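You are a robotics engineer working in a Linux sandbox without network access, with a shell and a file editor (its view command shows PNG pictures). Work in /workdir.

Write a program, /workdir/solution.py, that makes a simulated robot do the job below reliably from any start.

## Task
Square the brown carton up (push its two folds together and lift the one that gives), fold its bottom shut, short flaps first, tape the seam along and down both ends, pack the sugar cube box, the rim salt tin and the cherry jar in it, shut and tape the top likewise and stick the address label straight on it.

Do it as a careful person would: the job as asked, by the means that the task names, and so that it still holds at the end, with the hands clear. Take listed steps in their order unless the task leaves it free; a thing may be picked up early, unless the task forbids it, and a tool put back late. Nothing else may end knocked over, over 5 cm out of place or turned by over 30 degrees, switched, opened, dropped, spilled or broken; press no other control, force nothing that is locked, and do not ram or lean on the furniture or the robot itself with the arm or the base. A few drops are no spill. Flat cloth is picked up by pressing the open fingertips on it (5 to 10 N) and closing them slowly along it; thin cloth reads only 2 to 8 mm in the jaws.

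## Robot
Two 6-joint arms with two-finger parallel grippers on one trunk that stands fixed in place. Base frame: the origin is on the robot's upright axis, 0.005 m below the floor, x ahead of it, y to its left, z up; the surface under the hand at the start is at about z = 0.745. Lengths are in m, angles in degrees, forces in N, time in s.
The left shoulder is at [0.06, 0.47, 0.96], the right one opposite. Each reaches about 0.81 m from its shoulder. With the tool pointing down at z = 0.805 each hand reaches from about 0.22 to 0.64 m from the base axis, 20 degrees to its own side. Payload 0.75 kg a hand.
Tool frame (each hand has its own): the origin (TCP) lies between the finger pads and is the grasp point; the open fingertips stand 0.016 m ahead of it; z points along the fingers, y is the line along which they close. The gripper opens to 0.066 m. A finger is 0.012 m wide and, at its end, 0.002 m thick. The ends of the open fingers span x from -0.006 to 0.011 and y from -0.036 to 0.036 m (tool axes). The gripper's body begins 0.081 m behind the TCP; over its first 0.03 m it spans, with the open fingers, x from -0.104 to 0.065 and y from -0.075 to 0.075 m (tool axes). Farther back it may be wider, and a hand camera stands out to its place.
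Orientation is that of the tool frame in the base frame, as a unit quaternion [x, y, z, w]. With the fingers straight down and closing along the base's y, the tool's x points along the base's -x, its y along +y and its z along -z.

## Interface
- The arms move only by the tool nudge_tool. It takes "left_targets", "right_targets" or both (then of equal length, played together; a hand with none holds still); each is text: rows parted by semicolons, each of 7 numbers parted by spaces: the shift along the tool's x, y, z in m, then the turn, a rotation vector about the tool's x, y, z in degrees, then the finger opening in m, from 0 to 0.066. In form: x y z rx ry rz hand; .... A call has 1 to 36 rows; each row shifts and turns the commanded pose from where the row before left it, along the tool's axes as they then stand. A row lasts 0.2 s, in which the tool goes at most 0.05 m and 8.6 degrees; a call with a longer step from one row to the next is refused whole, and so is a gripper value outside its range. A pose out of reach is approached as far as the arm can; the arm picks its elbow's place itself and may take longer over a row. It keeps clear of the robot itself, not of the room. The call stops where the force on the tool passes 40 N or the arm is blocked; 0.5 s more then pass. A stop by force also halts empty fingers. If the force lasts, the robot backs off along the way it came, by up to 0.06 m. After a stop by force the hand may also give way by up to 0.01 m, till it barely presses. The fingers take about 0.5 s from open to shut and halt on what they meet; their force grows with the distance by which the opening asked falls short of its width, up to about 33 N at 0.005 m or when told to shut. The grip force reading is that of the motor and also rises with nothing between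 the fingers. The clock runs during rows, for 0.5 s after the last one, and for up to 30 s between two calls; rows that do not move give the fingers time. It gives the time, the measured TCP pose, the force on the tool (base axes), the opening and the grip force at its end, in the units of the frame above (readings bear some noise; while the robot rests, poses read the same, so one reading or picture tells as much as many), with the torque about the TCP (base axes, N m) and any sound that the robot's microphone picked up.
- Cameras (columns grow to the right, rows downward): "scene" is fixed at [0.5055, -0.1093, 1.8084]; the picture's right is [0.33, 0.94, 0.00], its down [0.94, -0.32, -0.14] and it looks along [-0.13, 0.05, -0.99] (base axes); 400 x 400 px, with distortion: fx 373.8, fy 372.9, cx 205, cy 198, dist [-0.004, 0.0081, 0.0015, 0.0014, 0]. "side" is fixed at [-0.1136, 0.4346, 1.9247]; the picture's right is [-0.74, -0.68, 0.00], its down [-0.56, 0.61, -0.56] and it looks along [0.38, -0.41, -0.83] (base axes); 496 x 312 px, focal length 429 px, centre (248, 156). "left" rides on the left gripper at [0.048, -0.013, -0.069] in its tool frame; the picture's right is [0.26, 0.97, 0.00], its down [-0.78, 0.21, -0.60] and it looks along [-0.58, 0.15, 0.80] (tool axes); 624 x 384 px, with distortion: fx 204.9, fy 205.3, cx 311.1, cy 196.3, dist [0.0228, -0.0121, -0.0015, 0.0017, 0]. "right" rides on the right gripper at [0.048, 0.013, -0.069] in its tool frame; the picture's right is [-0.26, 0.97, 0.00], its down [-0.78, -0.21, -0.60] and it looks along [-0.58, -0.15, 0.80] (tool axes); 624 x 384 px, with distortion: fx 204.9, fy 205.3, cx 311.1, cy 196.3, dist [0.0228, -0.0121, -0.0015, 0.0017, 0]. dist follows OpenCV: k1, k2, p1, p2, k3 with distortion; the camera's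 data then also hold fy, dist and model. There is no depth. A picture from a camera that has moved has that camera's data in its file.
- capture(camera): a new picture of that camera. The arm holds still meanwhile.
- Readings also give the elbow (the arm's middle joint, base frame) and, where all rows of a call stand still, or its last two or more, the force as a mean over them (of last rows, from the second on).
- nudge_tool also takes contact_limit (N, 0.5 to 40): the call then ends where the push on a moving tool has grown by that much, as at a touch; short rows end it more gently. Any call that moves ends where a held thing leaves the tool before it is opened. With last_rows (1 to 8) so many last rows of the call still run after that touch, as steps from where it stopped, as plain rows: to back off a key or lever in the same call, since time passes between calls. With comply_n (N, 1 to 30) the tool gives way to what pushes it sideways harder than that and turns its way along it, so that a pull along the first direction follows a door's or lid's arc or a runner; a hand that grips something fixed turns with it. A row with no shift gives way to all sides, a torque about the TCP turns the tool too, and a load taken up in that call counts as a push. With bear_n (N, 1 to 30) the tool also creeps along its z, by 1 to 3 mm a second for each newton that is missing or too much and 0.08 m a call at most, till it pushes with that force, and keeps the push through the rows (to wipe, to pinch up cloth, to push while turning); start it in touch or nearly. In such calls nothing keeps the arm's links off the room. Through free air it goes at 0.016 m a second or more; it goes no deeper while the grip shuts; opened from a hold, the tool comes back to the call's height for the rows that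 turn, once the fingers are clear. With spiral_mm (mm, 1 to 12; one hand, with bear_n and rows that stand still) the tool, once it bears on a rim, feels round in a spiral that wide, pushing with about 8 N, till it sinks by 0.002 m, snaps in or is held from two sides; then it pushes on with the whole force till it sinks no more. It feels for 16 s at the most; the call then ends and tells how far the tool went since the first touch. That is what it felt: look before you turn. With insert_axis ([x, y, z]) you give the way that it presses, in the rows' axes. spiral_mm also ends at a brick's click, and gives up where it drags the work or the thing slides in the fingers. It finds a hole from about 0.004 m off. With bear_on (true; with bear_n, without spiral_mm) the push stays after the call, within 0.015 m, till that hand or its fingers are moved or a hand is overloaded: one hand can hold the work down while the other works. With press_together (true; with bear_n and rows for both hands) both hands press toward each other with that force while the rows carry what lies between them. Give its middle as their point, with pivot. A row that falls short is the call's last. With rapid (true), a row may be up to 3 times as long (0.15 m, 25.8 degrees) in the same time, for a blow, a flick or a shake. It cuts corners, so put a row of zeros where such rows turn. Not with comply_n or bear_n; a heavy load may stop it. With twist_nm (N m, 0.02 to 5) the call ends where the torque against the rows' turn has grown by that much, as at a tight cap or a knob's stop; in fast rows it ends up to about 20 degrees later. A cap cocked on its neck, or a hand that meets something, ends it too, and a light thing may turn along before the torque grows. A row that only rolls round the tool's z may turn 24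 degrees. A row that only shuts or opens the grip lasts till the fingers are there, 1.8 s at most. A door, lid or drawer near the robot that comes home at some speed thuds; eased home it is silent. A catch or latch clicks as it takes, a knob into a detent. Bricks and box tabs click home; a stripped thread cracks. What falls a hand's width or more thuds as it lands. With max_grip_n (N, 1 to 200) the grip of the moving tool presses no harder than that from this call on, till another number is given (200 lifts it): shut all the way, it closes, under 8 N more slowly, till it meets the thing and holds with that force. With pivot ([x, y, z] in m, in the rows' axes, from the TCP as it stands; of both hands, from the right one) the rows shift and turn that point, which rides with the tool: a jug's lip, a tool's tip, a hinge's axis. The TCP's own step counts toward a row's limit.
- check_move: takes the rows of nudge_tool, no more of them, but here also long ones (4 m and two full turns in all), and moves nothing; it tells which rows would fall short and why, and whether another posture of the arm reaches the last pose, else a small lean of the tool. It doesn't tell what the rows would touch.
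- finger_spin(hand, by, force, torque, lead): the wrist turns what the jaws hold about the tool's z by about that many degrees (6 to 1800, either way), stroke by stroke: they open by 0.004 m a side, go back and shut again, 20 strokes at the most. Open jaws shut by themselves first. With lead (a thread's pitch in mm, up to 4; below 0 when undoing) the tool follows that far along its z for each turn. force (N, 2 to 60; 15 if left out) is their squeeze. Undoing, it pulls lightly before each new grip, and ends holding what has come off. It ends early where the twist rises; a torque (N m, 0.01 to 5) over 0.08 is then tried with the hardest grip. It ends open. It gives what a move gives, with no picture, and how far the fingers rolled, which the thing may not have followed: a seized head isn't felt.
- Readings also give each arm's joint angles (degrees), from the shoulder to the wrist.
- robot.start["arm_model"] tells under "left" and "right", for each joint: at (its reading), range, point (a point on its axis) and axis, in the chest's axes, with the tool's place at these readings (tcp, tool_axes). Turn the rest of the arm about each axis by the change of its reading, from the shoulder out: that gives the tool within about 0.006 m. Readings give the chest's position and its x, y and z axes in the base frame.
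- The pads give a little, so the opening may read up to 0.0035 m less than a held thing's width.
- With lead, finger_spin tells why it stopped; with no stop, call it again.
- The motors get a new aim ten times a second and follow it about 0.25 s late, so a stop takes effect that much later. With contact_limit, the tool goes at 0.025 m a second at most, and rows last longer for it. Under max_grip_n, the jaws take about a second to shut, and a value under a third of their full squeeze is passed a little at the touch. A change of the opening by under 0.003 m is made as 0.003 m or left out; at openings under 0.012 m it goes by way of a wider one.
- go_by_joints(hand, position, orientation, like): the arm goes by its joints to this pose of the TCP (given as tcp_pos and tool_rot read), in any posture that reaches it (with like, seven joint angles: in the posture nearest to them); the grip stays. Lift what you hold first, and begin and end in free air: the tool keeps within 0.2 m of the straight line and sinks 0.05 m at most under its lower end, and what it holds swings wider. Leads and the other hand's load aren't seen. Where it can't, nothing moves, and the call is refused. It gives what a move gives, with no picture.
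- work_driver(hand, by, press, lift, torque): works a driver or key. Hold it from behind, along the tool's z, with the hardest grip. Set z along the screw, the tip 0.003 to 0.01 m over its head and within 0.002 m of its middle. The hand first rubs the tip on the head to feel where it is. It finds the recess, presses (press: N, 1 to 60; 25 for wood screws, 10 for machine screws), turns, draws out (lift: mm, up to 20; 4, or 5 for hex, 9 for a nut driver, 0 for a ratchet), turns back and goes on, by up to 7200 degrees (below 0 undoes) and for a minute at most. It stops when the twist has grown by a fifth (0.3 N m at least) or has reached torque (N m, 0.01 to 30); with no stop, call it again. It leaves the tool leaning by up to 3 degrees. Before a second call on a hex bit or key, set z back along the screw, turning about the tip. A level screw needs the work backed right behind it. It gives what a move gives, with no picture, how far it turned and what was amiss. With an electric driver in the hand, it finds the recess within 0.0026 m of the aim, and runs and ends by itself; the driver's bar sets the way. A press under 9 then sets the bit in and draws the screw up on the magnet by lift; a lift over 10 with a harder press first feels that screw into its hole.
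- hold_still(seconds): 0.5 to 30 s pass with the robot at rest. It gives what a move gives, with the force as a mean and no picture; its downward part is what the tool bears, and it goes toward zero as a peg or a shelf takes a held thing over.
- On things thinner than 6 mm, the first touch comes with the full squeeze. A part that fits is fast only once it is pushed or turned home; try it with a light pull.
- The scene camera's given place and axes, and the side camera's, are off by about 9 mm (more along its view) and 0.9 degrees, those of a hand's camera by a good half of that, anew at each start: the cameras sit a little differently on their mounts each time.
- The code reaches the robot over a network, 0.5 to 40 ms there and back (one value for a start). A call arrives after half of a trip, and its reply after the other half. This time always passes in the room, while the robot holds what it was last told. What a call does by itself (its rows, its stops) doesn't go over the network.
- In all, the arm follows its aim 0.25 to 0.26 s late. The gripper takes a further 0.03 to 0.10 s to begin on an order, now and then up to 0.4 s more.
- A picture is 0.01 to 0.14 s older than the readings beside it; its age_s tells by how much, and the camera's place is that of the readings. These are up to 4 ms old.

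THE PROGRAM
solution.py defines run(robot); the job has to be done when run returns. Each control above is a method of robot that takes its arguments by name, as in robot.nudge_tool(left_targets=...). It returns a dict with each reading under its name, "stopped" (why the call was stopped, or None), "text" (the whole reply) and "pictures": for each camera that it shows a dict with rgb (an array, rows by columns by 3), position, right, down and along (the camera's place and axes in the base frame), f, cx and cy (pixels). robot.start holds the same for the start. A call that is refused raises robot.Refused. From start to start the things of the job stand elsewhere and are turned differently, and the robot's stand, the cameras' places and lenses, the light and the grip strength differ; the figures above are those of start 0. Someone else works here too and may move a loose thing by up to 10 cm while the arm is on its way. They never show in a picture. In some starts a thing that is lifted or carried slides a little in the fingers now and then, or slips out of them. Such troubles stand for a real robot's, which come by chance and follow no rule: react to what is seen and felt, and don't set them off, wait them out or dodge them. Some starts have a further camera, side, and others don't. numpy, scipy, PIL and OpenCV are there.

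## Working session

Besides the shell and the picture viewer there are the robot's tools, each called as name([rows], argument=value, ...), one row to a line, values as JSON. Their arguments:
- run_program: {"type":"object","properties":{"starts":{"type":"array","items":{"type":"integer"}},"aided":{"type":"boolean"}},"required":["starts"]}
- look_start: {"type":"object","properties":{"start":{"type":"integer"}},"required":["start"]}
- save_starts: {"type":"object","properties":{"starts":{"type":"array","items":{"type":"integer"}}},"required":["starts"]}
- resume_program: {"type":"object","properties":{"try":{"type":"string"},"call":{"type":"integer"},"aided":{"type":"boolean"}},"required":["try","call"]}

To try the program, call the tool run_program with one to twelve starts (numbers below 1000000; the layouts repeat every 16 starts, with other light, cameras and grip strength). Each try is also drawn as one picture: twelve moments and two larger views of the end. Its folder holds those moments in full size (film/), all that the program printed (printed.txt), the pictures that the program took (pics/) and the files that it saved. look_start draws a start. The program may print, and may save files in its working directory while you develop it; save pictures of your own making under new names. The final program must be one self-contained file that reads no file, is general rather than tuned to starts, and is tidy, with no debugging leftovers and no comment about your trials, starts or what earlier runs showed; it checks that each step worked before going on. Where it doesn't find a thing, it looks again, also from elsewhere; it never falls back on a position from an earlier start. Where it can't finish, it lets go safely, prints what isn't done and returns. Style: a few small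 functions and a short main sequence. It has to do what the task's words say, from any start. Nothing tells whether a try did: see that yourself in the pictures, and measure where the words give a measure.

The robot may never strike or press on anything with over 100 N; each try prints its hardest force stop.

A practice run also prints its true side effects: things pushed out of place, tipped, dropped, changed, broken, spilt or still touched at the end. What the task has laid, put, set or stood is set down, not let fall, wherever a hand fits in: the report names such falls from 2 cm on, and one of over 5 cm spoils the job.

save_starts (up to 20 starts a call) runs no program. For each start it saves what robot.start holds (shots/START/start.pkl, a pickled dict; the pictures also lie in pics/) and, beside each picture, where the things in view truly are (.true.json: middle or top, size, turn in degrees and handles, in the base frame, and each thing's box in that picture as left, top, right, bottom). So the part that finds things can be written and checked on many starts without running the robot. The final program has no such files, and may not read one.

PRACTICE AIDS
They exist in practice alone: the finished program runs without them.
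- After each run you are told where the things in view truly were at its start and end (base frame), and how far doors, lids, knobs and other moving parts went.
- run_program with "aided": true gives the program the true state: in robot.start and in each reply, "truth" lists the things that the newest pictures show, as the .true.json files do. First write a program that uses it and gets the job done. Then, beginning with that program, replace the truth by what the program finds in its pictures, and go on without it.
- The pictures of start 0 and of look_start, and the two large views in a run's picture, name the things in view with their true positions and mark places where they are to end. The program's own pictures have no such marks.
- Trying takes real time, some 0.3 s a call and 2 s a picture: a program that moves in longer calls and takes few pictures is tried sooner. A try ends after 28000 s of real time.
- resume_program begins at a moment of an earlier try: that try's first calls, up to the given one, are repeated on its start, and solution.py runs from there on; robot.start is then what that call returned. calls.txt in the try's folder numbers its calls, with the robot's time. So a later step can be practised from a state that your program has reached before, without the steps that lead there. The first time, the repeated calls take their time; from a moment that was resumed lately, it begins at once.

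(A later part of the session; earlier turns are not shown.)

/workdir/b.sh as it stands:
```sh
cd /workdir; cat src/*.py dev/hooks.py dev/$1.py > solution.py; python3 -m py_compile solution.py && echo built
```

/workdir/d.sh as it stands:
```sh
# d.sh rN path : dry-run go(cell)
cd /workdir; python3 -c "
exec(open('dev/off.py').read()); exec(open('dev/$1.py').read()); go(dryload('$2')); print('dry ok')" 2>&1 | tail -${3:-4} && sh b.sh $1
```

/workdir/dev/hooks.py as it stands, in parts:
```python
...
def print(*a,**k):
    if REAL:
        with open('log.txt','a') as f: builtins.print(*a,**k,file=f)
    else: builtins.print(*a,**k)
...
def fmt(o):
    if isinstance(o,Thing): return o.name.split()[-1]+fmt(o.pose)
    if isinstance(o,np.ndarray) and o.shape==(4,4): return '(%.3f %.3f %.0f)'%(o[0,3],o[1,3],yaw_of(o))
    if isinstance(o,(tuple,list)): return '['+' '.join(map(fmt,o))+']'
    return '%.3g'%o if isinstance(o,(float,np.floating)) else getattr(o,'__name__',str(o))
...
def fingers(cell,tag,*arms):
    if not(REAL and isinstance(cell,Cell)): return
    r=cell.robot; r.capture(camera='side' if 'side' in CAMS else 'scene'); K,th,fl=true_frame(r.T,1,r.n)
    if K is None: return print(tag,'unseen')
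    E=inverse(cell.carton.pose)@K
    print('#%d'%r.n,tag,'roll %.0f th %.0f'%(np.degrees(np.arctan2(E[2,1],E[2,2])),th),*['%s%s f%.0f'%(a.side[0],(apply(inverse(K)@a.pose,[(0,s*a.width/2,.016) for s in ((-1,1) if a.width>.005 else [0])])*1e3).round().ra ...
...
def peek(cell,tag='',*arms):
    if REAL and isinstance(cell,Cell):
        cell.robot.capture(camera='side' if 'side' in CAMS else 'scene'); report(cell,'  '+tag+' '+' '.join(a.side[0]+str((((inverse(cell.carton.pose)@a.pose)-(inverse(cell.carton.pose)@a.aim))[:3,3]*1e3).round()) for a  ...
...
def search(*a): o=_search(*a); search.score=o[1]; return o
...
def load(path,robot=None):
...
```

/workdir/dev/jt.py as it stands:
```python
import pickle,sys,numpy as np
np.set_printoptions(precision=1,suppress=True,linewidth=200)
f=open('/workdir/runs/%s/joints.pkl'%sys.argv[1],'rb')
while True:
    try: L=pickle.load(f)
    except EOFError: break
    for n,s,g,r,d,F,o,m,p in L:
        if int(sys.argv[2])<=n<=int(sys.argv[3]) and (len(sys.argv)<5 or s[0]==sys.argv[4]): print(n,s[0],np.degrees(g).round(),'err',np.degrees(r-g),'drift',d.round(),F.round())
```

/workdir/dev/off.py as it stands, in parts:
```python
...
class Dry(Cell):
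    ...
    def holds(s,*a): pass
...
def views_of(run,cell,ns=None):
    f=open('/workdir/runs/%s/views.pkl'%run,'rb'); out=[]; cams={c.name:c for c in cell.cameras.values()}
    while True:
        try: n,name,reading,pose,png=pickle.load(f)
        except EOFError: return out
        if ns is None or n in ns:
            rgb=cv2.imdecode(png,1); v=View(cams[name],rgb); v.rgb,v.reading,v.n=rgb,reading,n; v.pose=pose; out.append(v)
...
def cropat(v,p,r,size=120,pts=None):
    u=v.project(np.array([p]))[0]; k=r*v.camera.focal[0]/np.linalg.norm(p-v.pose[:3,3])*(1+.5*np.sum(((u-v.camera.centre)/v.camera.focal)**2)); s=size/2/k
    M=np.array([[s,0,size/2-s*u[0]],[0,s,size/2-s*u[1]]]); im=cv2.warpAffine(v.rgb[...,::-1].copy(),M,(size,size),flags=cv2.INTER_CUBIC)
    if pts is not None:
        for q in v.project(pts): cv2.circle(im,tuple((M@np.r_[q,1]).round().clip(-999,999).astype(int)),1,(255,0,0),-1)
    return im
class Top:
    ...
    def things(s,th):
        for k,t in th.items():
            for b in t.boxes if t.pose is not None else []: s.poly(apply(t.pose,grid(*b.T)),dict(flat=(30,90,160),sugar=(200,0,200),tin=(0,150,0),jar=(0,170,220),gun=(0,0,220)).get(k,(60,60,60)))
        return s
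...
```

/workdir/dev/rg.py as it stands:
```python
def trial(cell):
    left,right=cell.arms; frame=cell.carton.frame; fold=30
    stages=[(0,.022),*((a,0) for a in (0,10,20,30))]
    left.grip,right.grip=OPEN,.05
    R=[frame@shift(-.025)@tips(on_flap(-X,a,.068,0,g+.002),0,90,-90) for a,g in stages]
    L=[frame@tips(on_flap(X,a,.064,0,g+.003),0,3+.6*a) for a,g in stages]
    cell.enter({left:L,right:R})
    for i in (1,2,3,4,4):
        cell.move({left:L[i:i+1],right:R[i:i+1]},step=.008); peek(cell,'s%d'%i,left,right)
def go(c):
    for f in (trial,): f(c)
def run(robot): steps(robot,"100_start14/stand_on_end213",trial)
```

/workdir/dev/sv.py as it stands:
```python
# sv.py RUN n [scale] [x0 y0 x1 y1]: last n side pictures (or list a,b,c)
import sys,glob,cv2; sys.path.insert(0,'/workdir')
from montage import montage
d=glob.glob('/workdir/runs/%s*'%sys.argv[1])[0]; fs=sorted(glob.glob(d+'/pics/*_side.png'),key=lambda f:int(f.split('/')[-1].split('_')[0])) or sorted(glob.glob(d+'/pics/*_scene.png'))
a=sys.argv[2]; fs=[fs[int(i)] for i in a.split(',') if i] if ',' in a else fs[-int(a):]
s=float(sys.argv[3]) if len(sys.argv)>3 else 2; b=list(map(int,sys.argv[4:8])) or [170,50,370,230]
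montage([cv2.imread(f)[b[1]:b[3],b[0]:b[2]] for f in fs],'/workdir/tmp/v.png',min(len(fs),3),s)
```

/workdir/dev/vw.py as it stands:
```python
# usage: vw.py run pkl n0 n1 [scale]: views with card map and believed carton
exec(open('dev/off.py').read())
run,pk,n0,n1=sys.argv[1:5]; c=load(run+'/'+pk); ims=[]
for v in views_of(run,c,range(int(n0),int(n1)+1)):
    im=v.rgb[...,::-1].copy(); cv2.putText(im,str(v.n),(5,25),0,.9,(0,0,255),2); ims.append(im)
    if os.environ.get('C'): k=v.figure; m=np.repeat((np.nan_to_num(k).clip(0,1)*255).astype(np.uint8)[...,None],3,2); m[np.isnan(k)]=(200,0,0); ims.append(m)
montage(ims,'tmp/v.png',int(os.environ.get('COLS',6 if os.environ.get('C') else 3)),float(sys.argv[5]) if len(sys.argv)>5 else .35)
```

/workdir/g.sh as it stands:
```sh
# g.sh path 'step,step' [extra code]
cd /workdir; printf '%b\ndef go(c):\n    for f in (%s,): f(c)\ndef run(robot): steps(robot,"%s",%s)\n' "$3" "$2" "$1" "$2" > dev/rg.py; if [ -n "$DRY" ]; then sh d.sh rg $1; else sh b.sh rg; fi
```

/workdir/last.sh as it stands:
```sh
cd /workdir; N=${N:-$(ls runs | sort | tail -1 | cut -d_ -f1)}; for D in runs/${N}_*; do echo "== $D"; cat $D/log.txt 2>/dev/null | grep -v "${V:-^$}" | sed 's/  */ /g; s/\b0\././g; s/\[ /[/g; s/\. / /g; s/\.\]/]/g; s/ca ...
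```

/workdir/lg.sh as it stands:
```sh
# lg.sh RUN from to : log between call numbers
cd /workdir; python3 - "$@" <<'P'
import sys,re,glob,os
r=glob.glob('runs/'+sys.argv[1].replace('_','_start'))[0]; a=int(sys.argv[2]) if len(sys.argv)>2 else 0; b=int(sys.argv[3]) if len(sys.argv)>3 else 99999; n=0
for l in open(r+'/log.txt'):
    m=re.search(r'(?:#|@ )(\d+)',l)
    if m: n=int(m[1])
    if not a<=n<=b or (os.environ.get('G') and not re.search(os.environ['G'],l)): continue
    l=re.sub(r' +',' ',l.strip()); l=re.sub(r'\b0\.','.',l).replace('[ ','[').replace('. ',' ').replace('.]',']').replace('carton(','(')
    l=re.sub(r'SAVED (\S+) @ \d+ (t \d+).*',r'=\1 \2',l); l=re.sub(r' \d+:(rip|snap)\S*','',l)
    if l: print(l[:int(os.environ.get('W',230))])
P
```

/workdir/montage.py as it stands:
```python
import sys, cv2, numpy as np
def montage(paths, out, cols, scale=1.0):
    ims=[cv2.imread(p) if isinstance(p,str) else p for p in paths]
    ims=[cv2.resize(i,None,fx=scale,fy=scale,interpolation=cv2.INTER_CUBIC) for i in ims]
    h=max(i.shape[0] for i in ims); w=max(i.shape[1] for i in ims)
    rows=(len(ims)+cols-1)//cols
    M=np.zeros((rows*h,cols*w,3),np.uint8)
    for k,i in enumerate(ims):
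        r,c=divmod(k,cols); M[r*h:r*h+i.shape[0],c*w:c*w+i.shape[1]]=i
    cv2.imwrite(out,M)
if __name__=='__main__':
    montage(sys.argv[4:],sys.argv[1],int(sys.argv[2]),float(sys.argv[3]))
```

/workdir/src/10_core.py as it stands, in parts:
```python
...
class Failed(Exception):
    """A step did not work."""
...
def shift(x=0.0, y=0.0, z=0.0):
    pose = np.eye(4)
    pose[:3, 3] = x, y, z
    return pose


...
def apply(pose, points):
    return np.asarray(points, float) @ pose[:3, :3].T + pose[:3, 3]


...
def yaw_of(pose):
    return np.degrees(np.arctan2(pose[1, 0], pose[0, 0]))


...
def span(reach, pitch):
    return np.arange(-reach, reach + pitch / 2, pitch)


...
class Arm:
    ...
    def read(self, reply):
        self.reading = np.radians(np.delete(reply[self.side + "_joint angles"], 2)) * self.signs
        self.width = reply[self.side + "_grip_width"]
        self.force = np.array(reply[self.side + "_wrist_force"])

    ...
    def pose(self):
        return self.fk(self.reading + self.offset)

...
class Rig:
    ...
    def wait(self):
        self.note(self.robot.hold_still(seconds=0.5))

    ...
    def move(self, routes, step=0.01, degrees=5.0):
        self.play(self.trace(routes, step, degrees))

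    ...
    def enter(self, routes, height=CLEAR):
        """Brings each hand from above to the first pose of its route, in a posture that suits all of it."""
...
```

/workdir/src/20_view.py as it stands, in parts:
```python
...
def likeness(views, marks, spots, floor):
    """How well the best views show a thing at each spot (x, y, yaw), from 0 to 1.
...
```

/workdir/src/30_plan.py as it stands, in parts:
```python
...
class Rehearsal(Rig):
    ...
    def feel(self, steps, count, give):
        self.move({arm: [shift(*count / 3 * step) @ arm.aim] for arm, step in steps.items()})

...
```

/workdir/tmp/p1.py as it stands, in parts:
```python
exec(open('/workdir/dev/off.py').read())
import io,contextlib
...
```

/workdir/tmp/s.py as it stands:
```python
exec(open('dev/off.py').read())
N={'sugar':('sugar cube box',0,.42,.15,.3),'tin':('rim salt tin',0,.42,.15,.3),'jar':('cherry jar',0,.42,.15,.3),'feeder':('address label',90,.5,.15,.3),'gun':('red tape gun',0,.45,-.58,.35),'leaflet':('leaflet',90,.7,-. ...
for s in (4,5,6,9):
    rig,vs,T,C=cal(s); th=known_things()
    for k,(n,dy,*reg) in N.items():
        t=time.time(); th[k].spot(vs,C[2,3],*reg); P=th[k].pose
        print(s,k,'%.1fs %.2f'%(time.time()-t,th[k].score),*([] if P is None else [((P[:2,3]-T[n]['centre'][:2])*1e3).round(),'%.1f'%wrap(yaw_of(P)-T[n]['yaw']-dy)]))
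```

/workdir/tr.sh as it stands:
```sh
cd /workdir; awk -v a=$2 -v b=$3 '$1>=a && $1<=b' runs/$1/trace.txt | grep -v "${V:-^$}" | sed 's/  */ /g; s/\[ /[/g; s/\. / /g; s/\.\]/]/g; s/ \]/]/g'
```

View /workdir/tmp/v.png

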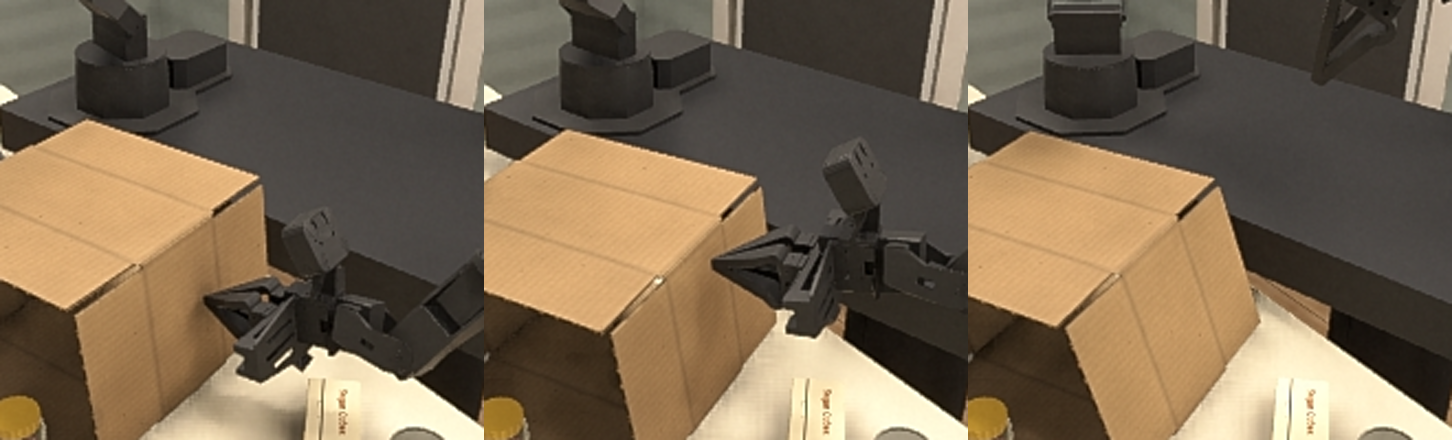

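```bash
cd /workdir; sh tr.sh 100_start10 136 154 | cut -c1-120 | awk 'NR%2==0'; echo; sh tr.sh 102_start18 92 109| cut -c1-120| awk 'NR%2==1'; echo;  sh tr.sh 102_start29 128 143| cut -c1-120| awk 'NR%2==1'
```

```text
137 enter l[329 -142 836] e[0.3 1.1 2.7] f[-7 12 7] w0.0 r[411 -462 845] e[0.6 -0.9 2.4] f[-13 7 8] w65.9
139 feel l[332 -162 837] e[-1.1 -0.8 3.8] f[-7 16 7] w0.0 r[406 -445 842] e[-0.4 -1 -0.7] f[14 -7 -12] w65.9
141 feel l[334 -164 837] e[-0.2 -0.9 3.3] f[-7 16 6] w0.0 r[406 -443 842] e[0 -1.4 -0.9] f[14 -6 -12] w65.9
143 feel l[335 -166 837] e[0.6 -0.7 3.7] f[-8 16 7] w0.0 r[406 -442 842] e[0.8 -2.5 -0.9] f[14 -8 -14] w65.5
145 feel l[336 -167 837] e[1.2 -0.6 3.7] f[-8 20 9] w0.0 r[406 -442 843] e[1.6 -3.8 -0.2] f[14 -11 -13] w65.9
147 feel l[336 -170 837] e[0.5 -1.4 3.8] f[-12 25 10] w0.0 r[406 -441 844] e[2.4 -5.3 0.7] f[15 -13 -11] w65.9
149 feel l[337 -171 837] e[1.4 0 3.5] f[-14 29 10] w0.0 r[407 -442 844] e[3 -8.2 0.7] f[17 -18 -12] w65.9
154 carry l[354 -20 910] e[-0.6 -0.3 0.6] f[7 -11 -8] w0.0 r[471 -338 909] e[1.6 -2.4 -0] f[-16 3 4] w65.9

92 swing r[312 -346 1159] e[1.7 -1.7 -1.6] f[1 2 4] w66.0
94 carry l[321 -41 841] e[1.4 -0.3 1.9] f[-7 10 7] w0.0 r[330 -333 854] e[-0.3 1.5 1.7] f[9 -4 -12] w66.0
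96 feel l[321 -44 841] e[1.9 -1.1 2] f[-6 11 8] w0.0 r[331 -332 855] e[0.7 0.8 2.4] f[8 -4 -12] w66.0
98 feel l[323 -45 841] e[3.4 -0 2.2] f[-7 13 9] w0.0 r[332 -330 856] e[2.3 0.4 3.6] f[7 -7 -12] w66.0
100 feel l[324 -46 842] e[4.1 0.6 2.4] f[-8 18 9] w0.0 r[333 -330 856] e[3 -1.6 3.7] f[7 -9 -11] w66.0
102 feel l[325 -48 842] e[5.7 1.4 2.8] f[-8 16 9] w0.0 r[333 -329 857] e[2.6 -2 4.3] f[8 -10 -12] w66.0
104 feel l[326 -48 842] e[6.6 2.8 2.7] f[-12 26 11] w0.0 r[333 -328 856] e[2.6 -3.4 4.1] f[6 -13 -10] w66.0
109 carry l[352 -21 914] e[-0.5 -0.1 -2.6] f[8 -12 -9] w0.0 r[473 -336 920] e[1.3 -0.4 3.3] f[-16 3 4] w66.0

128 swing r[324 -393 1158] e[0.4 0.1 -2.7] f[2 2 6] w66.0
130 carry l[332 -95 841] e[2 -2.4 1.7] f[-7 11 6] w0.0 r[344 -386 850] e[0.6 0.8 0] f[9 -5 -13] w66.0
132 feel l[331 -97 841] e[0.9 -1.9 1.3] f[-5 9 5] w0.0 r[343 -384 851] e[0.3 0.2 0.3] f[10 -6 -12] w66.0
134 feel l[331 -97 841] e[1.5 -0.1 1] f[-8 14 6] w0.0 r[345 -384 851] e[1.6 -1.1 0.3] f[9 -9 -12] w66.0
136 feel l[333 -99 842] e[3.5 -0.2 2.3] f[-8 17 8] w0.0 r[345 -382 852] e[1.7 -1.9 1.4] f[9 -9 -12] w66.0
138 feel l[334 -100 841] e[4.2 1 1.6] f[-7 17 6] w0.0 r[345 -381 852] e[2 -2.7 1.6] f[8 -10 -9] w66.0
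143 carry l[355 -21 916] e[0.8 -0.4 -0.4] f[7 -12 -7] w0.0 r[470 -335 918] e[0.2 0.8 1.6] f[-17 4 5] w66.0
```

```bash
cd /workdir; sh lg.sh 102_28 127 232; sh tr.sh 102_start28 172 200 | awk 'NR%3==1' | cut -c1-130
```

```text
#127 LOC (.342 -.311 -87) moved (.007 -.034 1) skew 8 hits [168, 43] err [-3 3 -2] yaw .5 roll 90 tilt -.0 th 82 fl 0 0 0 0 | 0 0 ? 0
=square_up127 t 199
?stand_it_up 5s [(.342 -.311 -87) (.380 -.180 -72) [.012 .03] .02] room 3;#143 gap -.0030 roll 90 th 90 l[-121 10 31] f31 r[127 -13 33 127 53 33] f20 lag 6
#146 carried roll -0 th 88 l[-121 13 30] f21 r[128 -17 29 132 49 30] f13 lag 8
#156 LOC (.381 -.184 -70) moved (.004 -.000 2) skew 3 hits [244, 88] err [-4 -1 -1] yaw .8 roll 0 tilt -.0 th 88 fl 0 0 0 0 | 0 0 0 ?
=stand_on_end156 t 257
?room_to_crease 0s no; ?work_on_the_carton 0s [(.380 -.180 -72)] room 15; ?room_to_crease 0s [(.381 -.184 -70)] room 3; plan crease_short_flaps 0s room 15 [(.381 -.184 -70) 30 -90]
#162 crease l[1 - ] r[7 4 2] err [  -1] yaw 1.0 roll 0 tilt .0 th 89 fl 28 27 0 0 | 0 0 ? 0
#173 LOC (.382 -.184 -69) moved (.000 .002 1) skew 3 hits [191] err [-5 -2 -1] yaw .1 roll -0 tilt -.0 th 88 fl 11 10 0 0 | 0 0 1 ?
?room_to_crease 0s no; ?work_on_the_carton 0s [(.380 -.180 -72)] room 15; plan slide 0s room 15 [(.382 -.184 -69) (.380 -.180 -72) 9 45]
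FAILED the fingers met nothing ['crease', 'bring_carton', 'perform', 'slide', 'carry', 'feel']
#199 err [-1 50 -1] yaw 25.6 roll -0 tilt -.0 th 63 fl 11 10 -3 -3 | 0 0 0 ?
=fail199 t 320
#216 LOC (.413 -.140 -44) moved (-.030 .044 25) skew 2 hits [146] err [30 -8 -1] yaw .4 roll 0 tilt -.0 th 64 fl 10 10 -2 -2 | 0 ? 0 0
?work_on_the_carton 0s [(.380 -.180 -72)] room 15; plan slide 0s room 15 [(.413 -.140 -44) (.380 -.180 -72) 9 45]
#220 nudge_tool stopped in row 11 (right hand): the force on the tool passed its limit at 40 N (the readings are from after the stop); the commanded pose is now the measured one
#223 nudge_tool stopped in row 4 (right hand): the force on the tool passed its limit at 40 N (the readings are from after the stop); the commanded pose is now the measured one
#226 nudge_tool stopped in row 4 (right hand): the force on the tool passed its limit at 40 N (the readings are from after the stop); the commanded pose is now the measured one
FAILED a move was cut short ['crease', 'bring_carton', 'perform', 'slide', 'carry', 'enter', 'play', 'play']
#229 err [72 11 22] yaw -17.0 roll 1 tilt -13.1 th 84 fl 10 75 -1 -16 | 0 0 ? 4
=fail229 t 369
174 rise l[284 10 1159] e[-2.5 1 -0.7] f[0 1 -8] w0.0 r[222 -328 1161] e[2 -0.8 1.4] f[1 6 -8] w66.1
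177 enter l[324 -32 913] e[0.1 -0.9 -2.3] f[-7 8 6] w0.0 r[443 -332 926] e[3.1 0.4 -1.5] f[-12 -2 0] w66.1
180 feel l[330 -50 912] e[0.2 -1.6 -3.4] f[-6 12 4] w0.0 r[434 -315 926] e[1.2 0.5 -1.7] f[16 3 -2] w66.1
183 feel l[331 -52 912] e[0.1 -0.5 -3.2] f[-8 13 4] w0.0 r[434 -313 926] e[2.4 -0.9 -1.8] f[14 0 -2] w66.1
186 feel l[333 -54 912] e[0.5 -0.1 -2.7] f[-10 18 6] w0.0 r[435 -314 925] e[4 -4.3 -2.7] f[16 -2 -2] w66.1
189 feel l[333 -58 911] e[-0.6 -0.9 -3.6] f[-7 14 4] w0.0 r[432 -308 924] e[2.3 -1.6 -2.9] f[16 2 -2] w66.1
192 feel l[334 -60 911] e[-0.3 -0.1 -3.7] f[-8 14 5] w0.0 r[431 -306 925] e[2.6 -1.8 -2.2] f[16 1 -1] w66.1
195 feel l[335 -64 912] e[-1 -1.1 -3.2] f[-7 14 4] w0.0 r[430 -303 925] e[2.1 -2.2 -2.3] f[17 2 -1] w66.1
198 feel l[336 -66 912] e[-0.3 -1 -3] f[-7 15 5] w0.0 r[430 -303 925] e[3.6 -4.3 -2.4] f[16 1 -2] w66.1
```

```bash
cd /workdir; cat > tmp/x.txt <<'E'
def carry(rig, holds, frames, grips, squeeze):
    left, right = rig.arms
    along = frames[0][:3, 0]
    left.grip, right.grip = grips
    rig.enter(holds(frames, 0.024))
    rig.move(holds(frames[:1], 0.007))
    rig.feel({left: 0.001 * along, right: -0.001 * along}, 20, squeeze)
    gap = (right.aim - holds(frames[:1], 0)[right][0])[:3, 3] @ along
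    if not isinstance(rig,Cell): return _carry(rig, holds, frames, grips, squeeze)
    fingers(rig, "gap %.4f" % gap, *rig.arms)
    for z in (.005,.01):
        rig.move(holds([shift(z=z)@frames[0]], gap)); fingers(rig, "lift %.4f" % z, *rig.arms); peek(rig)
    rig.move(holds(frames[:1], gap))
    rig.move(holds(frames[:1], 0.02)); rig.wait(); peek(rig,"free")
    for g in (0,-.001,-.002,-.003,-.004):
        rig.move(holds(frames[:1], gap+g)); fingers(rig, "more %.4f" % g, *rig.arms)
    for i in range(16): rig.wait()
    fingers(rig, "waited", *rig.arms)
    rig.move(holds(frames[:1], 0.02),step=.002); rig.wait(); peek(rig,"free")
    for i in range(16): rig.wait()
    peek(rig,"free")
    raise Failed("x")
E
echo "_carry=carry" | cat - tmp/x.txt > tmp/x2.txt; sh g.sh 102_start31/square_up146 'stand_on_end' "$(cat tmp/x2.txt)"
```

```text
built
```

resume_program(try="102_start31", call=146, aided=true)

```text
start 31: the program ran to its end; ended at 325 s after 75 calls; force stops 0; side effects: none; picture: runs/103_start31/film.png
truly, at the start (base frame, m): brown carton middle [0.398, -0.13, 0.752], turned -97.0 degrees; sugar cube box middle [0.557, 0.156, 0.767], turned 112.0 degrees; brown carton inside top [0.349, -0.124, 0.838], turned -97.0 degrees; rim salt tin middle [0.571, 0.014, 0.767], turned -62.0 degrees; cherry jar middle [0.415, 0.119, 0.78], turned 146.0 degrees; address label middle [0.661, 0.15, 0.825], turned -109.0 degrees; brown carton left bottom flap middle [0.308, -0.084, 0.759], turned to 0.0 degrees (shut 90.0, open 0.0); brown carton front bottom flap middle [0.3, -0.118, 0.752], turned to 0.0 degrees (shut 90.0, open 0.0); brown carton left wall middle [0.402, -0.095, 0.759], turned to 2.0 degrees (shut 90.0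, open 0.0); brown carton back bottom flap middle [0.279, -0.287, 0.761], turned to 0.0 degrees (shut 90.0, open 0.0); brown carton back wall middle [0.377, -0.299, 0.761], turned to 178.0 degrees (shut 90.0, open 0.0); brown carton left top flap middle [0.497, -0.107, 0.759], turned to 0.0 degrees (shut 90.0, open 0.0); brown carton front top flap middle [0.496, -0.142, 0.752], turned to 0.0 degrees (shut 90.0, open 0.0); brown carton back top flap middle [0.476, -0.311, 0.761], turned to 0.0 degrees (shut 90.0, open 0.0); label feeder middle [0.686, 0.141, 0.787], turned -109.0 degrees
truly, at the end (base frame, m): brown carton middle [0.387, -0.183, 0.752], turned -96.0 degrees; sugar cube box middle [0.557, 0.156, 0.767], turned 112.0 degrees; brown carton inside top [0.338, -0.177, 0.838], turned -96.0 degrees; rim salt tin middle [0.572, 0.016, 0.767], turned -63.0 degrees; cherry jar middle [0.415, 0.119, 0.78], turned 146.0 degrees; address label middle [0.661, 0.15, 0.825], turned -109.0 degrees; brown carton right wall middle [0.373, -0.316, 0.837], turned to 81.4 degrees (shut 90.0, open 0.0); brown carton left bottom flap middle [0.304, -0.064, 0.838], turned to 0.1 degrees (shut 90.0, open 0.0); brown carton right bottom flap middle [0.278, -0.306, 0.837], turned to 0.0 degrees (shut 90.0, open 0.0); brown carton left wall middle [0.399, -0.074, 0.838], turned to 81.4 degrees (shut 90.0, open 0.0); brown carton right top flap middle [0.467, -0.326, 0.837], turned to -0.1 degrees (shut 90.0, open 0.0); brown carton left top flap middle [0.493, -0.084, 0.838], turned to 0.1 degrees (shut 90.0, open 0.0); brown carton back wall middle [0.384, -0.208, 0.923], turned to 98.6 degrees (shut 90.0, open 0.0); brown carton back bottom flap middle [0.286, -0.197,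 0.923], turned to 0.0 degrees (shut 90.0, open 0.0); brown carton front bottom flap middle [0.289, -0.172, 0.752], turned to 0.1 degrees (shut 90.0, open 0.0); brown carton back top flap middle [0.483, -0.218, 0.923], turned to 0.4 degrees (shut 90.0, open 0.0)
truly, parts that move: brown carton left bottom flap turns from 90 (shut) to 0 (open) degrees: 0 at the start, 0 to 0.1 on the way, 0.1 at the end; brown carton front bottom flap turns from 90 (shut) to 0 (open) degrees: 0 at the start, 0 to 0.1 on the way, 0.1 at the end; brown carton left wall turns from 90 (shut) to 0 (open) degrees: 2 at the start, 2 to 135 on the way, 81.4 at the end; brown carton back bottom flap turns from 90 (shut) to 0 (open) degrees: 0 at the start, 0 to 0 on the way, 0 at the end; brown carton back wall turns from 90 (shut) to 0 (open) degrees: 178 at the start, 45 to 178 on the way, 98.6 at the end; brown carton left top flap turns from 90 (shut) to 0 (open) degrees: 0 at the start, 0 to 0.1 on the way, 0.1 at the end; brown carton front top flap turns from 90 (shut) to 0 (open) degrees: 0 at the start, 0 to 0.2 on the way, 0.2 at the end; brown carton back top flap turns from 90 (shut) to 0 (open) degrees: 0 at the start, 0 to 0.4 on the way, 0.4 at the end
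```

```bash
cd /workdir; sh last.sh | sed 's/ fl .*//'
```

```text
== runs/103_start31
 ?stand_it_up 3s [(.377 -.175 -93) (.400 -.180 -72) [.012 .03] .02] room 7;#162 gap -.0030 roll 90 th 85 l[-125 11 37] f23 r[124 -15 30 124 51 29] f15 lag 7
#164 lift .0050 roll 90 th 86 l[-125 11 36] f16 r[122 -15 29 123 51 29] f18 lag 5
#165 err [3 6 1] yaw -1.9 roll 90 tilt 1.3 th 86
#167 lift .0100 roll 89 th 89 l[-126 11 37] f15 r[119 -14 29 120 52 29] f17 lag 3
#168 err [5 3 3] yaw -1.6 roll 89 tilt 1.8 th 89
#172 free err [19 6 -3] yaw -1.5 roll 90 tilt -.1 th 81
#174 more .0000 roll 90 th 90 l[-126 9 40] f20 r[120 -17 33 119 49 32] f12 lag 3
#176 more -.0010 roll 90 th 90 l[-126 9 39] f21 r[119 -17 33 119 49 32] f12 lag 5
#178 more -.0020 roll 90 th 90 l[-125 10 40] f23 r[119 -16 33 119 50 32] f15 lag 7
#180 more -.0030 roll 90 th 90 l[-126 9 39] f24 r[119 -16 33 119 50 32] f17 lag 9
#182 more -.0040 roll 90 th 90 l[-126 10 39] f26 r[119 -16 32 119 50 32] f18 lag 11
#199 waited roll 90 th 90 l[-126 9 40] f25 r[119 -16 33 119 50 32] f19 lag 11
#202 free err [19 10 -3] yaw -2.7 roll 90 tilt -.1 th 81
#219 free err [19 10 -3] yaw -2.7 roll 90 tilt -.1 th 81
FAILED x ['stand_on_end', 'roll_over', 'carry']
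#220 err [19 10 -3] yaw -2.7 roll 90 tilt -.1 th 81
SAVED fail @ 220 t 325 real 385
```

```bash
cd /workdir; W=330 sh lg.sh 102_27 0 127; sh tr.sh 102_start27 108 127 | cut -c1-130; python3 dev/jt.py 102_start27 112 126 r
```

```text
spot carton .83 (.427 -.227 -27) [5 -25] -1; spot box .84 (.412 .034 36) [1 2] 0; spot tin .78 (.478 .149 0) [2 2] ; spot jar .79 (.371 .180 0) [-2 2] ; spot feeder .86 (.577 .122 -27) [1 3] 1; spot gun .77 (.327 -.624 2) [7 5] -1; spot leaflet .74 (.672 -.455 -14) [9 -3] 1;=survey37 t 44
#46 LOC (.426 -.200 -25) moved (-.000 .001 0) skew 0 hits [260] err [-2 -4 -4] yaw -1.2 th 2 fl 0 0 0 0 | ? 0 ? 0
?open_flat 0s no; ?open_the_carton 1s [(.360 -.180 5) .09] room 9; plan slide_flat 0s room 9 [(.426 -.200 -25) (.360 -.180 5) .009 28 77 0]
touch l 2.4 touch r .6#91 LOC (.367 -.157 3) moved (.009 .023 -2) skew 0 hits [270] err [-2 -1 -4] yaw -.8 th 2 fl 0 0 0 0 | 0 ? 0 0
?open_flat 0s [(.367 -.157 3) -.025 .12] room 10; touch l -1.8 touch r .4#114 gave .0099 l[8 5 -] r[2 -4 4] err [-6 18 -4] yaw -.8 th 28 fl 0 ? 0 0 | 0 ? 0 0
#117 nudge_tool stopped in row 2 (right hand): the force on the tool passed its limit at 52 N (the readings are from after the stop); the commanded pose is now the measured one
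#120 nudge_tool stopped in row 3 (right hand): the force on the tool passed its limit at 51 N (the readings are from after the stop); the commanded pose is now the measured one
#123 nudge_tool stopped in row 3 (right hand): the force on the tool passed its limit at 48 N (the readings are from after the stop); the commanded pose is now the measured one
FAILED a move was cut short ['square_up', 'open_flat', 'move', 'play', 'play']
#126 err [-6 -37 -4] yaw .2 th 77 fl 0 ? 0 0 | 0 ? 0 0
=fail126 t 191
108 feel r[381 -460 770] e[-4.5 -0.3 -2.5] f[-3 0 11] w66.0
109 feel r[381 -460 770] e[-4.5 -0.2 -1.2] f[-5 -2 16] w66.0
110 feel r[381 -460 770] e[-4.2 0.1 0.2] f[-4 -2 24] w66.0
111 meet_folds r[390 -445 776] e[5.3 0.6 3.2] f[-2 0 -8] w66.0
112 reach l[340 -16 765] e[4.5 2.2 0.1] f[-1 9 12] w29.6 r[388 -431 776] e[4.5 -6.6 3.2] f[-5 -13 1] w66.0
113 reach l[344 -13 764] e[7.6 5.7 -0.3] f[0 9 13] w29.6 r[381 -399 853] e[2.2 -3.6 3.7] f[3 -6 -6] w66.0
115 open_flat l[332 -16 770] e[6 5.2 1.9] f[6 -6 -4] w29.4 r[362 -351 896] e[3.7 -2.5 4.9] f[-2 -6 -5] w66.0
125 open_flat l[357 -72 825] e[-0.4 0.4 -0.5] f[-4 6 -2] w29.6 r[359 -321 938] e[-0.2 -0.4 -0.1] f[-4 -3 -3] w66.0
127 jaws r[360 -321 938] e[0.8 -0.4 -0] f[4 0 1] w66.0
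112 r [  7.  17. 135.   3.  18.  82.] err [-1.2 -0.4 -0.3  0.1 -0.1 -2.4] drift [ 1. -0. -1. -1. -1.  1.] [ -5. -13.   1.]
113 r [ 11.   4. 132.   6.  36.  64.] err [-0.5 -0.5 -0.2 -0.6  0.3 -0.7] drift [ 1. -1. -1.  1.  1. -1.] [ 3. -6. -6.]
115 r [ 16.   0. 126.  13.  51.  18.] err [-0.4 -0.5 -0.5 -0.4  0.2 -1. ] drift [ 1. -1. -1.  1.  1. -1.] [-2. -6. -5.]
125 r [ 22.  -3. 118.   8.  61.  15.] err [ 0.   0.   0.  -0.1  0.1  0. ] drift [0. 0. 0. 0. 0. 0.] [-4. -3. -3.]
```

```bash
cd /workdir; ls runs/102_start27/pics/*side.png | head -5; python3 dev/sv.py 102_start27 1,2,3 2.0 150 20 400 250; sh lg.sh 102_27 127 185;  sh tr.sh 102_start27 170 184 | cut -c1-130; python3 dev/jt.py 102_start27 112 126 l
```

```text
runs/102_start27/pics/000_side.png
runs/102_start27/pics/134_side.png
runs/102_start27/pics/147_side.png
runs/102_start27/pics/199_side.png
runs/102_start27/pics/210_side.png
#143 LOC (.365 -.164 3) moved (-.002 -.007 -0) skew 0 hits [123] err [-3 -1 -4] yaw .4 th 23 fl 0 0 0 0 | 0 ? ? 0
#152 LOC (.365 -.163 3) moved (-.000 .000 -0) skew 0 hits [123] err [-3 -2 -4] yaw .4 th 23 fl 0 0 0 0 | 0 ? ? 0
?open_flat 0s [(.365 -.163 3) -.025 .12] room 8; touch l -.1 touch r .1#174 gave .0248 l[- - ] r[3 - 3] err [-9 11 -4] yaw .4 th 57 fl 0 0 0 0 | 0 ? 0 0
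#175 nudge_tool stopped in row 12 (right hand): the force on the tool passed its limit at 40 N (the readings are from after the stop); the commanded pose is now the measured one
#178 nudge_tool stopped in row 3 (left hand): the force on the tool passed its limit at 40 N (the readings are from after the stop); the commanded pose is now the measured one
#181 nudge_tool stopped in row 3 (left hand): the force on the tool passed its limit at 40 N (the readings are from after the stop); the commanded pose is now the measured one
FAILED a move was cut short ['square_up', 'open_flat', 'move', 'play', 'play']
#184 err [-18 13 -4] yaw -1.6 th 60 fl 0 0 0 0 | 0 ? 0 0
=fail184 t 267
170 feel r[380 -467 770] e[-1.6 -0.4 -1.3] f[-1 1 17] w66.0
171 meet_folds r[383 -454 772] e[1.4 -1.2 -1.1] f[6 -2 -7] w66.0
172 reach r[386 -447 776] e[5.6 -15.4 3.2] f[-5 -24 2] w65.8
173 reach r[379 -402 852] e[2.6 0 2.8] f[-2 -3 -7] w66.0
183 open_flat l[342 -21 767] e[0.4 0.3 -0.1] f[2 -3 -1] w29.6 r[376 -398 879] e[0 0 0] f[0 0 0] w65.8
115 l [-70.  45.  85.  42.  34.  -9.] err [ 0.6 -0.3  0.3  0.5  0.6  0. ] drift [-1. -1.  1.  1. -1. -1.] [ 6. -6. -4.]
125 l [-55.  43.  84. -68.  24.  92.] err [ 0.   0.   0.   0.5  0.1 -0.3] drift [0. 0. 0. 0. 0. 0.] [-4.  6. -2.]
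```

View /workdir/tmp/v.png

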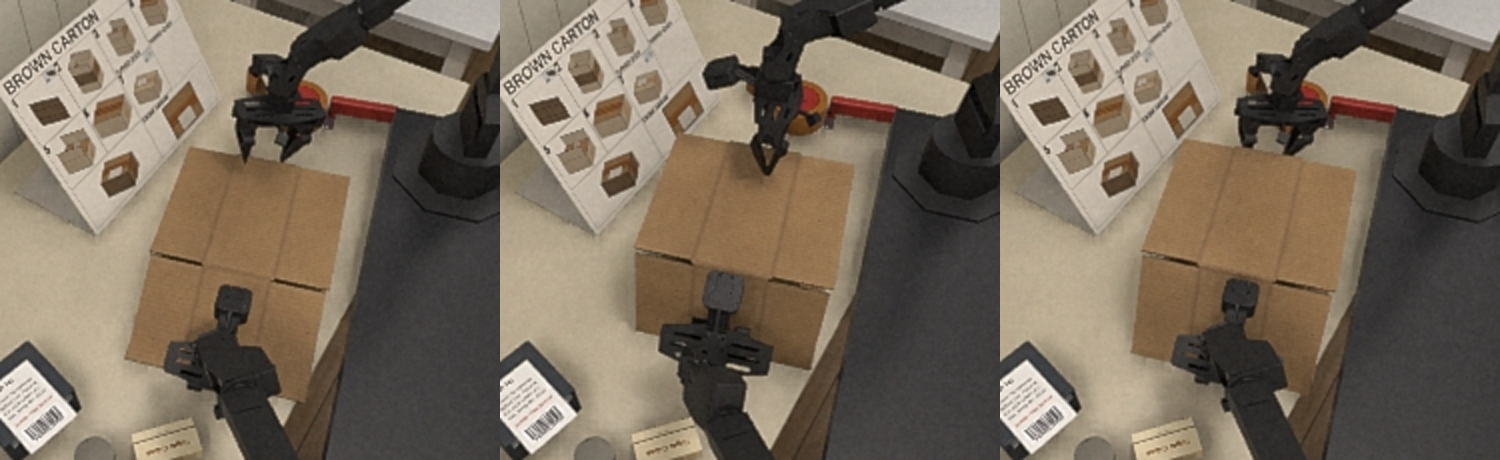

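```bash
cd /workdir; W=200 sh lg.sh 102_21 254 285;  sh tr.sh 102_start21 260 275 | cut -c1-130; python3 dev/jt.py 102_start21 262 272 r; W=200 sh lg.sh 102_21 656 740;  sh tr.sh 102_start21 664 690 | cut -c1-130; python3 dev/jt.py 102_start21 664 682 r
```

```text
#254 LOC (.397 -.182 -40) moved (.011 .007 4) skew -2 hits [103] err [-3 -5 -2] yaw -1.7 roll 0 tilt .0 th 92 fl 89 89 90 90 | 0 0 1 0
=shut254 t 432
?take_gun 0s [gun(.665 -.622 28)] room 15; spot gun .96 (.662 -.625 30) [3 2] 0
#266 gun hits 72 believed [-1 - 11] -22.3 true [-5 -2 11] in -1.5 out -22.8 w 21.9
plan run_tape 0s room 10 [(.397 -.182 -40) 106 0]
#267 nudge_tool stopped in row 4 (right hand): the force on the tool passed its limit at 40 N (the readings are from after the stop); the commanded pose is now the measured one
#276 gun hits 61 believed [-1 - 12] -22.2 true [1 -2 15] in -1.1 out -22.5 w 21.9
#282 far l[-1  -1] r[2 -2 11] err [-3 -5 -2] yaw -1.7 roll 0 tilt -.0 th 92 fl 90 90 90 90 | 0 ? 1 0
#283 gun believed [-1 - 12] -22.2 true [2 -2 15] in -1.6 out -20.8 w 21.9
261 take_gun r[636 -665 775] e[1.5 -1.2 3.5] f[-19 9 5] w45.1
262 jaws r[637 -664 775] e[2.5 -0.6 3.6] f[-19 10 6] w21.9
263 take_gun r[634 -664 858] e[-0.1 -0.1 -3.1] f[-2 2 -14] w21.9
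271 rise r[628 -662 1156] e[1 -2 -4] f[1 -1 -12] w21.9
272 swing r[567 -327 1180] e[0.7 0.6 -0.4] f[-5 -3 -6] w21.9
273 enter r[567 -327 1180] e[0.7 0.6 -0.4] f[-6 -1 -6] w21.9
262 r [-27.  55.  65.  38.  49.  94.] err [ 0.1 -0.  -0.7 -0.4  0.3  0.1] drift [ 1.  1. -1.  1. -1. -1.] [-19.  10.   6.]
263 r [-27.  46.  64.  33.  57. 102.] err [ 0.1  0.2  0.1 -0.3 -0.3  0.2] drift [ 1. -1. -1. -1.  1.  1.] [ -2.   2. -14.]
271 r [-27.  21.  59.  33.  57. 102.] err [-0.1  0.1  0.6  0.3 -0.7 -0.6] drift [-1. -1. -1.  1. -1. -1.] [  1.  -1. -12.]
272 r [  5.  31.  29.  29. 101. -35.] err [ 0.1 -0.2  0.6 -0.2 -0.6 -0.3] drift [ 1.  1. -1. -1.  1. -1.] [-5. -3. -6.]
#656 LOC (.396 -.201 -52) moved (.005 .013 3) skew 3 hits [94] err [-2 -5 -3] yaw -.1 roll 180 tilt -.0 th 92 fl ? 89 ? ? | 89 89 90 89
=shut656 t 1188
?take_gun 0s [gun(.662 -.625 30)] room 15; spot gun .96 (.670 -.630 29) [3 1] 0
#668 gun hits 61 believed [2 - 16] -20.1 true [-4 -2 15] in -1.1 out -20.7 w 21.9
plan run_tape 0s room 10 [(.396 -.201 -52) 118 0]
#669 nudge_tool stopped in row 4 (right hand): the force on the tool passed its limit at 40 N (the readings are from after the stop); the commanded pose is now the measured one
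#673 nudge_tool stopped in row 4 (right hand): the force on the tool passed its limit at 40 N (the readings are from after the stop); the commanded pose is now the measured one
#677 nudge_tool stopped in row 5 (right hand): the force on the tool passed its limit at 40 N (the readings are from after the stop); the commanded pose is now the measured one
FAILED a move was cut short ['tape', 'perform', 'run_tape', 'enter', 'rise', 'play', 'play']
#681 err [-2 -5 -3] yaw -.1 roll -180 tilt .0 th 92 fl ? 89 90 90 | 89 89 86 81
=fail681 t 1223
#682 nudge_tool stopped in row 4 (right hand): the force on the tool passed its limit at 40 N (the readings are from after the stop); the commanded pose is now the measured one
#688 nudge_tool stopped in row 7 (right hand): the held thing left the tool; the commanded pose is now the measured one heard: thud
#700 LOC (.397 -.203 -52) moved (.002 -.000 0) skew 4 hits [91] err [-4 -5 -3] yaw -.2 roll -180 tilt .0 th 92 fl ? 89 90 90 | 89 89 86 80 688:thud
?take_gun 0s [gun(.670 -.630 29)] room 15; spot gun .00 NO
spot gun .29 NO
spot gun .31 (.742 -.807 -24) [51 38] 151
FAILED the tape gun has been moved ['tape', 'take_gun', 'confirm', 'require']
#721 err [-4 -5 -3] yaw -.2 roll 180 tilt -.0 th 92 fl ? 89 ? ? | 89 89 86 80
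=fail721 t 1281
#732 LOC (.397 -.203 -51) moved (.000 -.000 0) skew 4 hits [94] err [-4 -5 -3] yaw -.7 roll 180 tilt -.0 th 92 fl ? 89 ? ? | 89 89 86 80
?take_gun 0s no;
FAILED there is no room to move it away ['tape', 'free', 'move_away', 'choose', 'choose', 'rehearse']
#733 err [-4 -5 -3] yaw -.7 roll 180 tilt -.0 th 92 fl ? 89 ? ? | 89 89 86 80
=fail733 t 1294
664 jaws r[642 -667 772] e[0.5 0.9 0.5] f[-12 5 6] w21.9
665 take_gun r[642 -665 854] e[0 2.4 -7.2] f[-2 2 -13] w21.9
680 rise r[636 -665 859] e[0.2 -0.4 0.4] f[-3 1 -5] w21.9
686 rise r[630 -662 1157] e[2 -1.3 -3.4] f[0 1 -13] w21.9
687 swing r[634 -664 1161] e[-0.7 -0.7 0.5] f[-23 11 -15] w21.9
664 r [-27.  56.  62.  37.  49.  96.] err [ 0.1 -0.2  0.2  0.1 -0.3 -0.3] drift [ 1.  1. -1.  1. -1. -1.] [-12.   5.   6.]
665 r [-27.  48.  61.  33.  58. 104.] err [ 0.1  0.8 -0.2  0.3  0.1 -0.7] drift [ 1. -1. -1. -1.  1.  1.] [ -2.   2. -13.]
680 r [-27.  47.  62.  32.  58. 104.] err [ 0.   0.  -0.1 -0.1  0.   0.2] drift [0. 0. 0. 0. 0. 0.] [-3.  1. -5.]
```

```bash
cd /workdir; G="spot|plan" W=200 sh lg.sh 102_24 391 480; COLS=4 python3 dev/vw.py 102_start24 fail399 394 399 0.8
```

```text
?move_good 0s no; plan move_it_away 2s room 9 [(.270 .120 90)]
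plan remove 0s room 11 [drag_good 0 box(.274 .047 111) 90 90 (.270 .120 90)]
spot box .84 (.293 .058 111) [18 10] -0
?move_good 0s no; plan move_it_away 1s room 9 [(.270 .120 90)]
plan remove 0s room 9 [move_good 0 box(.293 .058 111) 180 75 (.270 .120 -90) .085]
spot box .85 (.274 .048 111) [-1 ] 0
?move_good 0s no; plan move_it_away 1s room 9 [(.270 .120 90)]
plan remove 0s room 11 [drag_good 0 box(.274 .048 111) 90 90 (.270 .120 90)]
spot box .84 (.292 .058 111) [17 10] -0
?move_good 0s no; plan move_it_away 2s room 9 [(.270 .120 90)]
plan remove 0s room 9 [move_good 0 box(.292 .058 111) 180 75 (.270 .120 -90) .085]
spot box .85 (.274 .049 112) [-1 1] 1
```

```bash
cd /workdir; cat > tmp/a.py <<'E'
exec(open('/workdir/dev/off.py').read())
c=load('102_start24/turn_upright391'); t=c.things['sugar']; vs=views_of('102_start24',c,range(392,400)); v=vs[-1]; print(t.pose[:3,3],yaw_of(t.pose))
ims=[]
for yaws in ([96,111,126],[-84,-69,-54]):
    s=span(.03,.007); p,sc=search([v],t.marks,t.pose[2,3],t.pose[0,3]+s,t.pose[1,3]+s,np.array(yaws)); print(fmt(p),sc,[likeness([v],[m],np.array([[p[0,3],p[1,3],yaw_of(p)]]),p[2,3]).round(2) for m in t.marks])
    ims.append(cropat(v,apply(t.pose,(0,0,.02)),.06,300,apply(p,np.vstack([m[0] for m in t.marks]))))
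montage(ims,'/workdir/tmp/v.png',2,1)
E
python3 tmp/a.py
```

```text
[0.274 0.047 0.736] 111.3
(0.275 0.048 112) 0.820775670305493 [array([0.73]), array([0.71]), array([0.99]), array([0.89])]
(0.293 0.058 -69) 0.8398661233995832 [array([0.82]), array([0.75]), array([0.98]), array([0.82])]
```

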